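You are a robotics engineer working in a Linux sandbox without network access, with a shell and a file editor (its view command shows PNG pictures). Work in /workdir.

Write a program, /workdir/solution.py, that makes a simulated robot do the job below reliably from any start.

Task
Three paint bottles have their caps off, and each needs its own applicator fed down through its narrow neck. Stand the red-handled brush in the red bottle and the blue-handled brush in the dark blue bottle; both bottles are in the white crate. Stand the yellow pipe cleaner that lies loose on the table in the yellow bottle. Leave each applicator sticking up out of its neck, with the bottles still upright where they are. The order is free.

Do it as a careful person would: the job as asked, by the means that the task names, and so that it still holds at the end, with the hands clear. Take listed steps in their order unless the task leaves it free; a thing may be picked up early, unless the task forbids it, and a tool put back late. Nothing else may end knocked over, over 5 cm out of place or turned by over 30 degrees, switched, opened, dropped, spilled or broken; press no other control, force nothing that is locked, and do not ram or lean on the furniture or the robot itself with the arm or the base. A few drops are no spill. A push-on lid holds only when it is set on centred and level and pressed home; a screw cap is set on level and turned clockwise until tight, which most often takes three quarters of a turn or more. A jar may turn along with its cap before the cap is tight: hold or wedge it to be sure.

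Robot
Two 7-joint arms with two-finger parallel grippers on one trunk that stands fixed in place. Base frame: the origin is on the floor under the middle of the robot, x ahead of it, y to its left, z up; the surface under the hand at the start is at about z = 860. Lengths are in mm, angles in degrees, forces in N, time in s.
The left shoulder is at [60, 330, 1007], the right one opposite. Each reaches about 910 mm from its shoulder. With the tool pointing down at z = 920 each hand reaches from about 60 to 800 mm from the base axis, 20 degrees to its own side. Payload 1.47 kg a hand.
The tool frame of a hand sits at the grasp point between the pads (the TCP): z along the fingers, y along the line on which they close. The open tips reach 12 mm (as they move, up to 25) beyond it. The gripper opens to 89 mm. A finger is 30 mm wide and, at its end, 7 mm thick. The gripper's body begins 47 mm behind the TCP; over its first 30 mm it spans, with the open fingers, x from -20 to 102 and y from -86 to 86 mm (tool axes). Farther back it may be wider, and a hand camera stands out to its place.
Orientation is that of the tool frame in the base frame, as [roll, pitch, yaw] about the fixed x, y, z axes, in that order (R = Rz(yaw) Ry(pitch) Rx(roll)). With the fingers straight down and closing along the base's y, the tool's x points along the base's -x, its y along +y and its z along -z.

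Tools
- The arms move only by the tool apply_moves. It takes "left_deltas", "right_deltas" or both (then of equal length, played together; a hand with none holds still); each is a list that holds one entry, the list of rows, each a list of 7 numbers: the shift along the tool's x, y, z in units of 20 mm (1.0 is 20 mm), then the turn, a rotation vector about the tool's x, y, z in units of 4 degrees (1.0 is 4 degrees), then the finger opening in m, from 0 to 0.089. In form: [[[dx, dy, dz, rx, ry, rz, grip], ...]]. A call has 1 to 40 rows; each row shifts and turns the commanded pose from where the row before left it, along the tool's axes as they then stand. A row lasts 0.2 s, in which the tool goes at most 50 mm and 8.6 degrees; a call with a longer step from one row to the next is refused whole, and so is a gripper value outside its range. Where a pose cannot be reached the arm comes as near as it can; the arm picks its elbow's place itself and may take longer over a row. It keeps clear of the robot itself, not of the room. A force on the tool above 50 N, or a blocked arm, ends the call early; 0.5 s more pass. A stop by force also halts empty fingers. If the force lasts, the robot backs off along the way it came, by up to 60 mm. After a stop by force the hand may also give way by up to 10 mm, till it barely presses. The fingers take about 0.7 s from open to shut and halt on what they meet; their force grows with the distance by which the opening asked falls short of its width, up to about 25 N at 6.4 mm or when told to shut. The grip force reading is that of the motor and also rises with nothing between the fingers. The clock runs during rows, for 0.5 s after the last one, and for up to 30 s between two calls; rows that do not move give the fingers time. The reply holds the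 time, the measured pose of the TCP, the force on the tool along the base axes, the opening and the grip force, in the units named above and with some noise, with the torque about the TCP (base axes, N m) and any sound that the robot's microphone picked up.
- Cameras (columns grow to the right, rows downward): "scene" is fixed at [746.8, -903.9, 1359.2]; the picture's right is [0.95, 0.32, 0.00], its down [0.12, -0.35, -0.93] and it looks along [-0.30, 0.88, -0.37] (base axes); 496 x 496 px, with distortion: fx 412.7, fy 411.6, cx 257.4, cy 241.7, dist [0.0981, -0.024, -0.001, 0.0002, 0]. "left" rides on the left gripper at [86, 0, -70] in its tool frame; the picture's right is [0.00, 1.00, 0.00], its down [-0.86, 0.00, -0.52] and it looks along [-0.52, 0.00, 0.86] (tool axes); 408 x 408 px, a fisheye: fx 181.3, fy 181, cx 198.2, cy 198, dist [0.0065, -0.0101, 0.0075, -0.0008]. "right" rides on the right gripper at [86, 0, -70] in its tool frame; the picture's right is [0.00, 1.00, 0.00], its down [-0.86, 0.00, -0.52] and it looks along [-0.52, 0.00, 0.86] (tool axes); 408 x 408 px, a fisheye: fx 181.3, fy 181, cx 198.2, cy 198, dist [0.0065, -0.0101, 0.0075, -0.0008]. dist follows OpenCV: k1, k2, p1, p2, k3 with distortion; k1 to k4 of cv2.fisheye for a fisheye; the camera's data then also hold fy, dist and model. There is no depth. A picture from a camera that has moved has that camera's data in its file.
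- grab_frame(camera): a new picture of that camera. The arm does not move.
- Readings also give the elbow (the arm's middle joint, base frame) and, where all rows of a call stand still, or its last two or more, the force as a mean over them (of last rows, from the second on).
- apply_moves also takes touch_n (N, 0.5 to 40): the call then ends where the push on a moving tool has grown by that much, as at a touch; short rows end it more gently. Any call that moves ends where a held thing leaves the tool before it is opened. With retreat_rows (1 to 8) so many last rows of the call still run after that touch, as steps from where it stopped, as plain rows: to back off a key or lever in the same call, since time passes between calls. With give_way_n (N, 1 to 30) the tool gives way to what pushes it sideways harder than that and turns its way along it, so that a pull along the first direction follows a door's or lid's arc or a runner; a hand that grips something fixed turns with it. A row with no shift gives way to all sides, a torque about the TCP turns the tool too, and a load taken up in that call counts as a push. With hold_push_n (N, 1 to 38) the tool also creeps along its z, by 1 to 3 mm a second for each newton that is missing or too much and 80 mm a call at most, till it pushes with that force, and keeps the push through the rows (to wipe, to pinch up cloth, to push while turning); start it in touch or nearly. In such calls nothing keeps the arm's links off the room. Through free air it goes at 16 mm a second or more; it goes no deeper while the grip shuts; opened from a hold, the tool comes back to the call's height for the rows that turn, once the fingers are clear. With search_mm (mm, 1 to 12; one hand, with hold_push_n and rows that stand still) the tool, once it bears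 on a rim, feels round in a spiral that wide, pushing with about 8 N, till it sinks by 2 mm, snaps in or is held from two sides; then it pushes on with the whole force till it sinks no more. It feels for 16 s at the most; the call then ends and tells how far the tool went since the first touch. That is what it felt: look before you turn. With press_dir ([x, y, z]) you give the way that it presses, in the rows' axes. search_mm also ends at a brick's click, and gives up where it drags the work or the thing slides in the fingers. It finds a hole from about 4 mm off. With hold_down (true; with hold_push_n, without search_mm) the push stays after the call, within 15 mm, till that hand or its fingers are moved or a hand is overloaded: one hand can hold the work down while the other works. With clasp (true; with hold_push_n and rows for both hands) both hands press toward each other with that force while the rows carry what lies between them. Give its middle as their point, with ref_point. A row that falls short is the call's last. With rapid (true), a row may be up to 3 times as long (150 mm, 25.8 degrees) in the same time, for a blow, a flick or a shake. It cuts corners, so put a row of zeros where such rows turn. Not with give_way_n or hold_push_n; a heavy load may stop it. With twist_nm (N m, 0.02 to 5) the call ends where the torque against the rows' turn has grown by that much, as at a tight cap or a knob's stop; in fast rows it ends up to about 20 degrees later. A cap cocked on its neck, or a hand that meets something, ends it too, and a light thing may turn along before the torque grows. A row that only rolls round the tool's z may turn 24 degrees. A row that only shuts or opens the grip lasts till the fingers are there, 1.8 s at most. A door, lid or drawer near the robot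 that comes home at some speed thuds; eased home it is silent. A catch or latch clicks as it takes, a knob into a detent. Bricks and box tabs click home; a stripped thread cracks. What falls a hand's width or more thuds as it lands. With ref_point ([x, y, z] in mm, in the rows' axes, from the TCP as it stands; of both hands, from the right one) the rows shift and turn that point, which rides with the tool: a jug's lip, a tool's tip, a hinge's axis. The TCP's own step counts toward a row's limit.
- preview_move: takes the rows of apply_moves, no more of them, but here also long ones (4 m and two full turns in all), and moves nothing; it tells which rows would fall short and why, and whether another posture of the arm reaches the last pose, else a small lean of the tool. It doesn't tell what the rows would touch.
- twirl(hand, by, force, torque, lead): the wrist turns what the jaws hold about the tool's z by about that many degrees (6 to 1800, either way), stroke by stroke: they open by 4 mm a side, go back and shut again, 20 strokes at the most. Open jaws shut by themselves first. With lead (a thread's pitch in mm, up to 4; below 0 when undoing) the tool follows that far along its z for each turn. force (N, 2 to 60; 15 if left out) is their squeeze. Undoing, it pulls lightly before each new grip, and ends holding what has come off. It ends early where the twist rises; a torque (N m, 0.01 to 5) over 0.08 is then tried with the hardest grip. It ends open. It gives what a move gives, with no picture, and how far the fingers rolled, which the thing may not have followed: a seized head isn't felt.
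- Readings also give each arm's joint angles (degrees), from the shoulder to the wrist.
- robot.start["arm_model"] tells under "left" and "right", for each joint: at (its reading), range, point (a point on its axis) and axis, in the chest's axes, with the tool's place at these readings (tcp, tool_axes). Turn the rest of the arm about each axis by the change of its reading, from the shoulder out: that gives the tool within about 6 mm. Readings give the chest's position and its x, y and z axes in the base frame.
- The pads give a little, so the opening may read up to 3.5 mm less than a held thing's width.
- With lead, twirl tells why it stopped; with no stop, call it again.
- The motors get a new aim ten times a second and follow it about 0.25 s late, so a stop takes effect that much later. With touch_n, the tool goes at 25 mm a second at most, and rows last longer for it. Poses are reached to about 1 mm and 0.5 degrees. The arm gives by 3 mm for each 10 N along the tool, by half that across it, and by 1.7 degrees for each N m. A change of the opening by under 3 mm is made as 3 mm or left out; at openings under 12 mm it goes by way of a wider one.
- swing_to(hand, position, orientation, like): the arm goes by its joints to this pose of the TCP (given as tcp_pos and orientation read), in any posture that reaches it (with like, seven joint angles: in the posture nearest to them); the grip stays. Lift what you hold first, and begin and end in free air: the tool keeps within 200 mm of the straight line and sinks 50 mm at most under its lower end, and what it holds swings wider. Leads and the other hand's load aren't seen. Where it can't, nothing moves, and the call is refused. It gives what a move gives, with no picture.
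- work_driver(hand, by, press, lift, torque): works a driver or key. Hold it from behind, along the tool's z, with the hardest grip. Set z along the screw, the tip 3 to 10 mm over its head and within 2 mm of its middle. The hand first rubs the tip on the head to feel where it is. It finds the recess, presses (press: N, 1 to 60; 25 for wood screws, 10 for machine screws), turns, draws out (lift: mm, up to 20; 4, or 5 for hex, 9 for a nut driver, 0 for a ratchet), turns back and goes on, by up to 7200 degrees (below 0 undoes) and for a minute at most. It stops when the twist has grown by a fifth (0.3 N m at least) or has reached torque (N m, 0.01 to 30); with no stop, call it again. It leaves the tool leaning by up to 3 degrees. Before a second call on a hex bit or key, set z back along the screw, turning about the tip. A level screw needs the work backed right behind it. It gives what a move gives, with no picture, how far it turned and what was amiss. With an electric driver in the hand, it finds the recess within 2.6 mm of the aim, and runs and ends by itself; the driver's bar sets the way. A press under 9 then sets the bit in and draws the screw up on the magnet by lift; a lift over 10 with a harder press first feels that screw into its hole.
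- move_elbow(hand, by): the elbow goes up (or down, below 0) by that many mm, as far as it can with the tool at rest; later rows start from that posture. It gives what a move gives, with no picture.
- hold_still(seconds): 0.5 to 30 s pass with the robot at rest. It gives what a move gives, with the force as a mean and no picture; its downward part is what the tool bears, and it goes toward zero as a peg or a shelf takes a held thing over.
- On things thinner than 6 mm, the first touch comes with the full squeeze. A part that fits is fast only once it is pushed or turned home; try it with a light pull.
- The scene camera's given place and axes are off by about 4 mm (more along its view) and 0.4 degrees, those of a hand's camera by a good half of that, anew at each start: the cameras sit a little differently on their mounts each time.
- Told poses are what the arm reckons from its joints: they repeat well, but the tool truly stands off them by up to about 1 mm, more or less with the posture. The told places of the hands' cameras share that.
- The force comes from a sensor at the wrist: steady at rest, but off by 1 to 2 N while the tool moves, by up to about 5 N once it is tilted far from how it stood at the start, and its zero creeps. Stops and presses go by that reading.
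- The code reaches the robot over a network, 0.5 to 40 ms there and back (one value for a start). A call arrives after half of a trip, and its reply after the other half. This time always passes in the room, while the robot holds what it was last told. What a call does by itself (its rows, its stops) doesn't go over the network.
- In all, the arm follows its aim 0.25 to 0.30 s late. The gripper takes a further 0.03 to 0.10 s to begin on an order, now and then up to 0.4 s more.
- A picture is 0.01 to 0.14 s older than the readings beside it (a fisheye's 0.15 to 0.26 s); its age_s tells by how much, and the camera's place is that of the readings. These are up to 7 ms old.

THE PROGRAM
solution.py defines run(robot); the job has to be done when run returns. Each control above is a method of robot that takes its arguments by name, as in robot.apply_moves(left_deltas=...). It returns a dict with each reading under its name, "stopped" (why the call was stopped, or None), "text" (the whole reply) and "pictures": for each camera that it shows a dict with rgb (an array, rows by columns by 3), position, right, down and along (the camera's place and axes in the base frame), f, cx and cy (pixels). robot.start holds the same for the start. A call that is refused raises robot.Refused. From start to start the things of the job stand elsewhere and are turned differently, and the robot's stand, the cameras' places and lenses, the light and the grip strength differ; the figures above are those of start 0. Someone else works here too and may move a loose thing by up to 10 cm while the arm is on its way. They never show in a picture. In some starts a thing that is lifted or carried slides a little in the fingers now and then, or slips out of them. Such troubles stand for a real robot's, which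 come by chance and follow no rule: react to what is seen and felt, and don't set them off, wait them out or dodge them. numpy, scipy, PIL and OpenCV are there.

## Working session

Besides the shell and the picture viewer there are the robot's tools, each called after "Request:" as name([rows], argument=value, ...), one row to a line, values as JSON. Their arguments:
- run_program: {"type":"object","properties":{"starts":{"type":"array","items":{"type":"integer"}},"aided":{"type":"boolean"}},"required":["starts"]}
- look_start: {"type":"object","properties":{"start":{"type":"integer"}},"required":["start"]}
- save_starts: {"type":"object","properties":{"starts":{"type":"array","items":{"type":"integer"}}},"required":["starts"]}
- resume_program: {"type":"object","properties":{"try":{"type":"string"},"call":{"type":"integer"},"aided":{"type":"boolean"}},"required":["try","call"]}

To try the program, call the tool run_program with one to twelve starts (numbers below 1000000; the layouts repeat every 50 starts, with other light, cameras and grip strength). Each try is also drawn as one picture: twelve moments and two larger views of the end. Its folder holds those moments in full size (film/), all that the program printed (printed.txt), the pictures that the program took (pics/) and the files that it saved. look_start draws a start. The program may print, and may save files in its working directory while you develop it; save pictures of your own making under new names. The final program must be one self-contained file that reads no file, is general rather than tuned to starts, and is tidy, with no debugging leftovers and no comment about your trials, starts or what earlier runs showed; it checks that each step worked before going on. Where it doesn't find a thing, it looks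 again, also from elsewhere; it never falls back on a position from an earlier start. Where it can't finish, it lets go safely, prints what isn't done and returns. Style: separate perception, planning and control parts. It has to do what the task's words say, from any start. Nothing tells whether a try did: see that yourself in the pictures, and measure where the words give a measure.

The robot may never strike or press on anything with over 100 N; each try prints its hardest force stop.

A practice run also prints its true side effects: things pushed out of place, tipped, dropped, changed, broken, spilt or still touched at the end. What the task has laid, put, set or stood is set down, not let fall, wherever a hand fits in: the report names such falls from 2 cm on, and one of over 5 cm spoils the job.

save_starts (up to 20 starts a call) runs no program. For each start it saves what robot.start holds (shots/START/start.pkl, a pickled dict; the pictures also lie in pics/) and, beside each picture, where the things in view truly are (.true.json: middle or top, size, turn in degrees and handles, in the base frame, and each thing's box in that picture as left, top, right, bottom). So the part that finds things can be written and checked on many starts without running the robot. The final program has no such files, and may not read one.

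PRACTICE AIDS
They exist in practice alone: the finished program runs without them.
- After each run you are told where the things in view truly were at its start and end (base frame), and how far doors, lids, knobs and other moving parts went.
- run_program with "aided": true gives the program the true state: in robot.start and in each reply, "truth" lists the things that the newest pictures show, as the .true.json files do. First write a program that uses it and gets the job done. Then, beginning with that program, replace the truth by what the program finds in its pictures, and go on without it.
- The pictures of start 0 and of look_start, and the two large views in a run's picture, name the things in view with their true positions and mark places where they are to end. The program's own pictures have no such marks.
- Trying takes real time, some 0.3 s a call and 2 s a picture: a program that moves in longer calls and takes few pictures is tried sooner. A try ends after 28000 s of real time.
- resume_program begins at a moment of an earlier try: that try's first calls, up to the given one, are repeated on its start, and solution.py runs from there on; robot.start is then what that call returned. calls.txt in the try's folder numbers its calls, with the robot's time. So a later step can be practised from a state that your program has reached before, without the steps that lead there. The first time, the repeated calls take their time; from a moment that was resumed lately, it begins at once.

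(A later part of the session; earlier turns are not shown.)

View /workdir/v/ends_028.png

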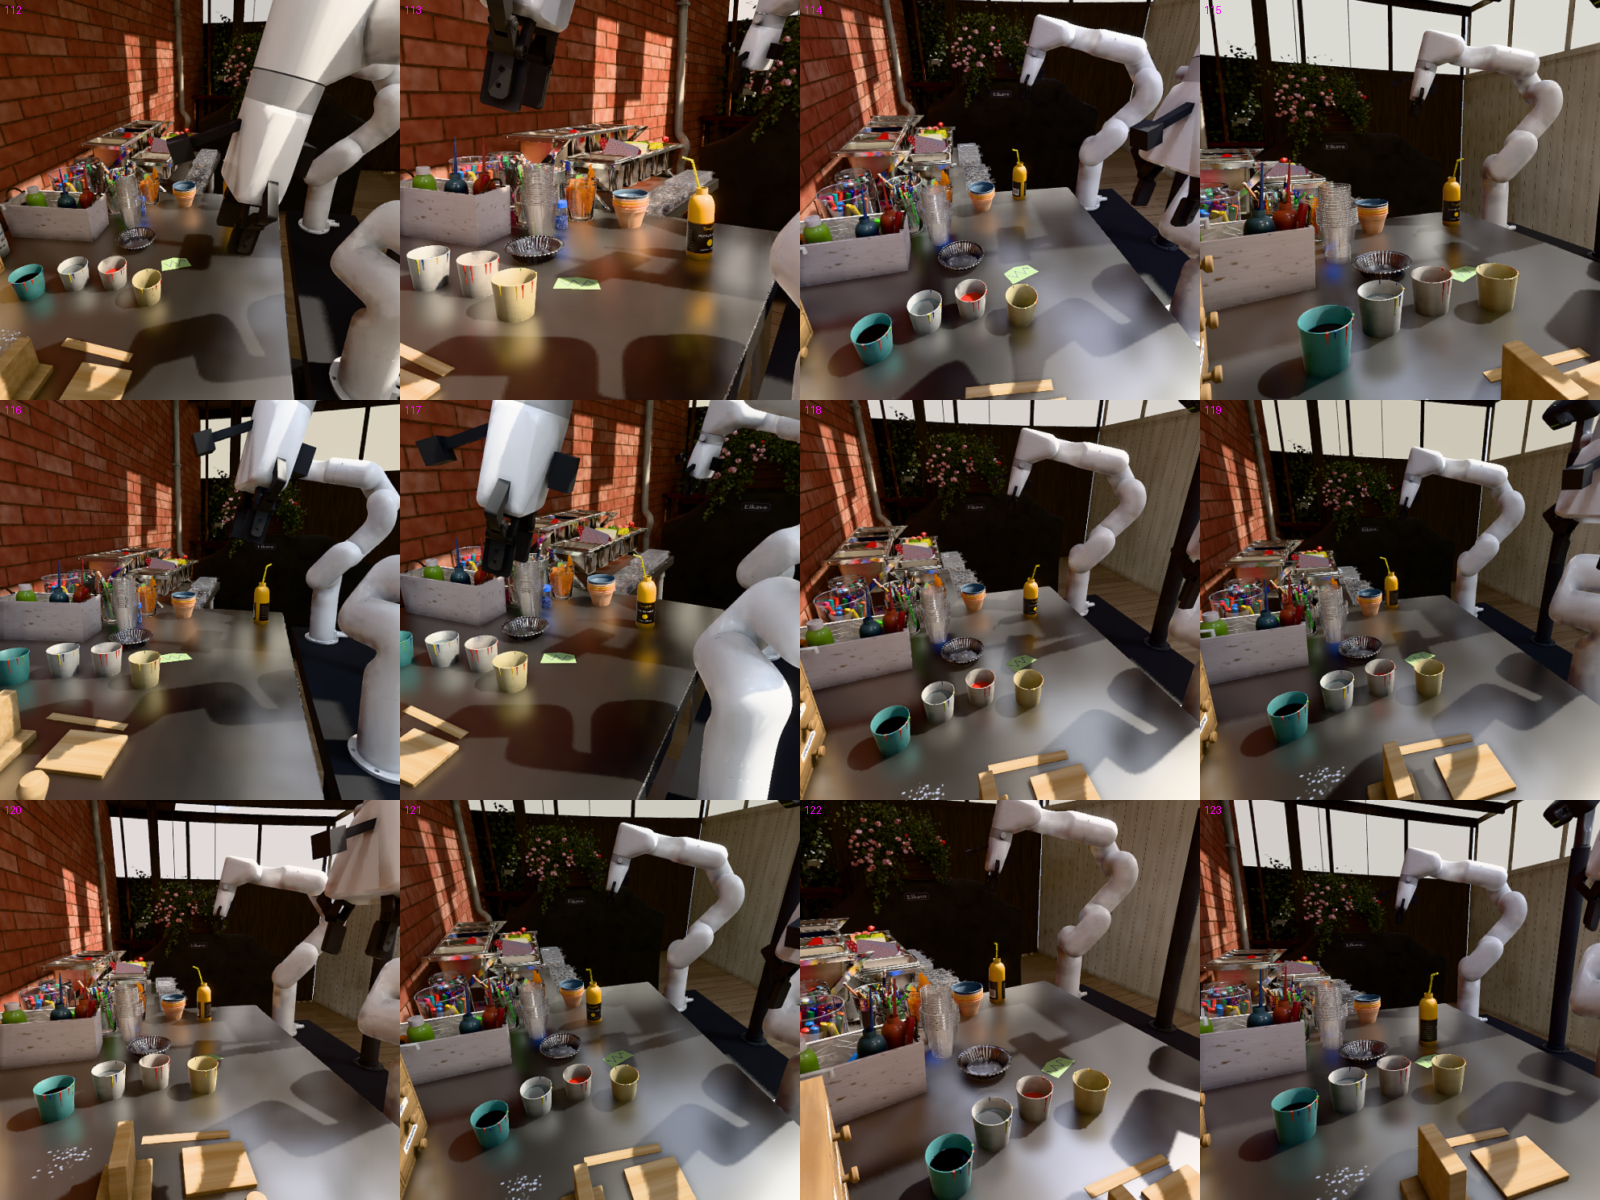

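View /workdir/runs/028_start116/film.png

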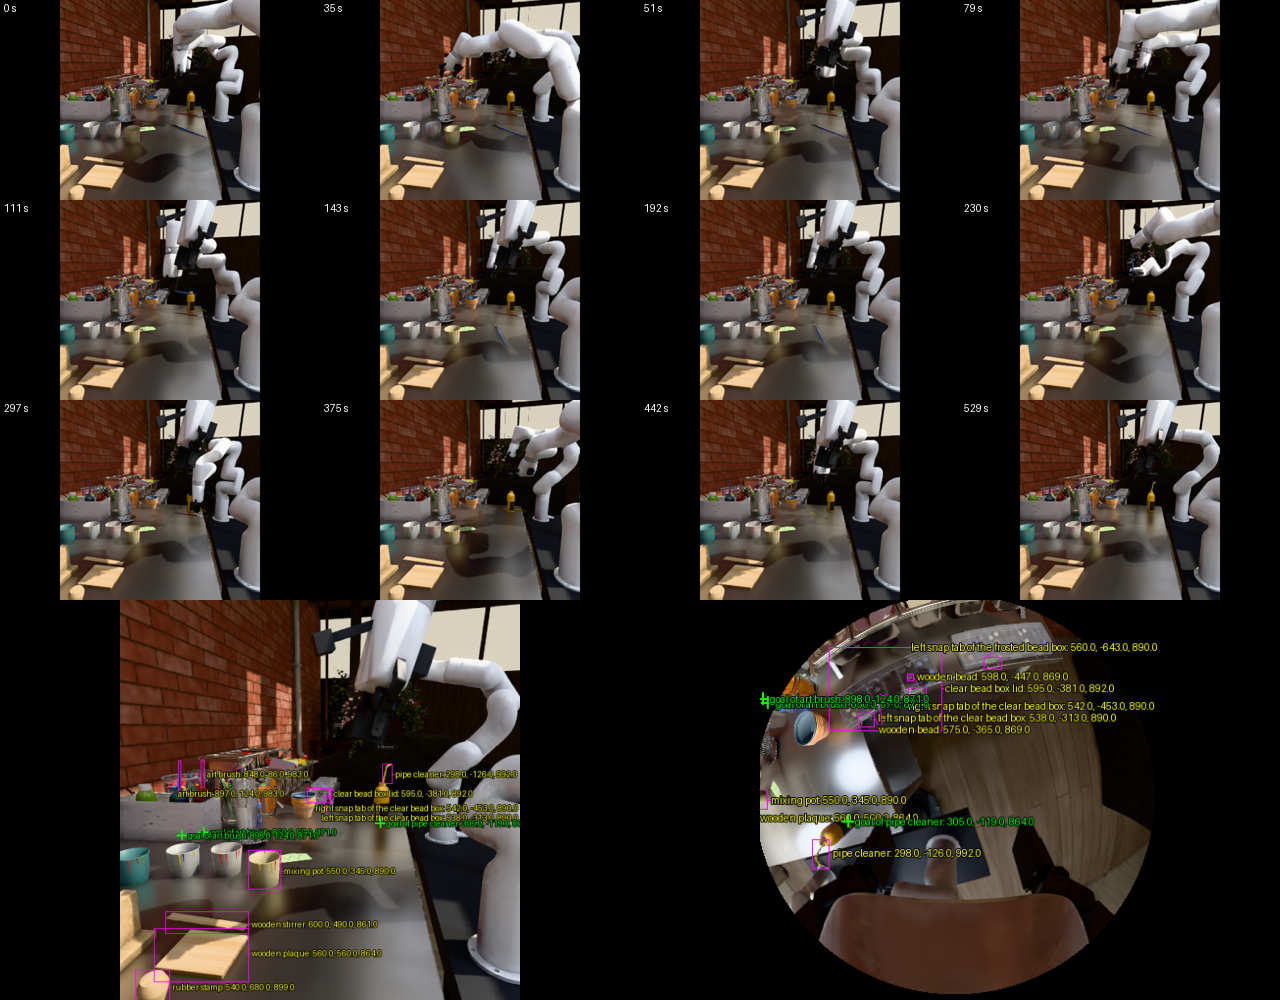

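```bash
cd /workdir; sed -n 1,130p runs/028_start116/calls.txt | awk '{printf "%s:%s:%s ", $1,$2,substr($4,1,2)}'; echo; grep -l "slipped out" runs/*/printed.txt | wc -l; for f in $(grep -l "slipped out" runs/*/printed.txt); do echo $f; grep -B1 "^Setback.*slipped out" $f | grep '#' | sed 's/persist\/<lambda>\/stand\///' | cut -c1-130; done | tail -60
```

```text
1:4.1:sw 2:4.1:gr 3:7.5:sw 4:7.5:gr 5:8.9:sw 6:8.9:gr 7:10.2:sw 8:10.3:gr 9:12.2:sw 10:12.2:gr 11:13.5:sw 12:13.6:gr 13:15.4:sw 14:15.5:gr 15:16.5:sw 16:16.6:gr 17:17.6:sw 18:17.6:gr 19:29.4:sw 20:31.1:sw 21:31.1:gr 22:33.1:sw 23:33.1:gr 24:34.8:sw 25:34.9:gr 26:38.0:sw 27:38.1:gr 28:40.4:sw 29:40.5:gr 30:42.1:sw 31:42.1:gr 32:45.5:sw 33:48.8:sw 34:51.2:sw 35:51.2:gr 36:54.1:ap 37:61.5:ap 38:61.5:gr 39:63.7:ap 40:65.1:ap 41:68.2:sw 42:68.2:gr 43:69.8:sw 44:69.8:gr 45:71.2:sw 46:71.2:gr 47:73.3:sw 48:73.4:gr 49:74.5:sw 50:74.6:gr 51:76.5:sw 52:76.5:gr 53:77.6:sw 54:77.7:gr 55:78.7:sw 56:78.7:gr 57:79.7:sw 58:79.8:gr 59:91.6:sw 60:94.9:sw 61:95.0:gr 62:96.8:ap 63:104.2:ap 64:104.2:gr 65:105.5:ap 66:108.3:ap 67:109.3:ap 68:111.2:ap 69:113.5:sw 70:115.0:sw 71:116.4:ap 72:118.8:sw 73:118.8:gr 74:120.2:sw 75:120.3:gr 76:121.5:sw 77:121.5:gr 78:123.6:sw 79:123.7:gr 80:125.6:sw 81:125.6:gr 82:126.8:sw 83:126.8:gr 84:128.7:sw 85:128.7:gr 86:129.9:sw 87:129.9:gr 88:131.0:sw 89:131.0:gr 90:142.6:sw 91:145.5:sw 92:145.5:gr 93:148.4:ap 94:156.0:ap 95:156.0:gr 96:157.3:ap 97:159.5:ap 98:160.5:ap 99:161.9:ap 100:163.7:ap 101:165.0:ap 102:167.4:sw 103:167.5:gr 104:169.7:sw 105:169.7:gr 106:170.9:sw 107:171.0:gr 108:172.3:sw 109:172.3:gr 110:174.3:sw 111:174.3:gr 112:176.2:sw 113:176.2:gr 114:178.1:sw 115:178.2:gr 116:179.2:sw 117:179.2:gr 118:180.3:sw 119:180.3:gr 120:191.9:sw 121:195.5:sw 122:195.6:gr 123:198.4:ap 124:206.0:ap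 125:206.0:gr 126:207.3:ap 127:209.8:ap 128:210.9:ap 129:213.0:ap 130:215.4:sw 
10
runs/013_start11/printed.txt
  #93 153s swing hand_over/offer/travel/reach/swing/swing r [424.5, -20.1, 1169.0] q [20, -25, -1, 142, 104, 62, 59] F [-0.1, -0.4
runs/013_start12/printed.txt
  #89 144s swing hand_over/offer/travel/reach/swing r [415.6, -8.7, 1095.2] q [29, -9, 8, 108, 8, 69, 26] F [-0.7, -1.1, 0.9] w 0.
runs/016_start25/printed.txt
  #41 65s apply pick_up/pinch/line r [473.5, -35.3, 1008.2] q [26, 5, 9, 103, 0, 70, 35] F [-0.1, 0.1, 0.2] w 0.0 stopped in row 5
runs/016_start26/printed.txt
  #90 146s swing hand_over/offer/travel/reach/swing r [413.8, -11.2, 1084.4] q [36, 0, 5, 97, 0, 82, 28] F [-0.2, 0.0, -0.5] w 0.0
runs/016_start28/printed.txt
  #43 65s swing hand_over/offer/travel/reach/swing r [423.6, -18.5, 1172.7] q [18, -25, 0, 142, 104, 62, -119] F [0.2, -0.1, -0.3]
runs/017_start26/printed.txt
  #116 188s swing hand_over/offer/travel/reach/swing r [411.2, -12.3, 1084.7] q [34, 0, 8, 98, 0, 82, 29] F [0.1, 0.0, -0.7] w 0.0
  #155 257s apply hand_over/offer/lay_down/feel r [316.0, 65.0, 896.7] q [50, 5, 6, 123, -2, 52, -76] F [0.0, -0.1, -0.7] w 0.0 st
runs/018_start86/printed.txt
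  #124 215s swing hand_over/offer/travel/reach/swing r [426.8, -22.3, 1171.9] q [19, -25, 0, 142, 104, 62, -120] F [0.6, 0.1, 0.1]
runs/027_start3/printed.txt
  #90 155s swing hand_over/offer/travel/reach/swing r [423.9, -20.7, 1172.9] q [19, -26, 0, 142, 104, 62, 59] F [0.0, 0.1, 0.2] w 
runs/028_start115/printed.txt
runs/028_start116/printed.txt
```

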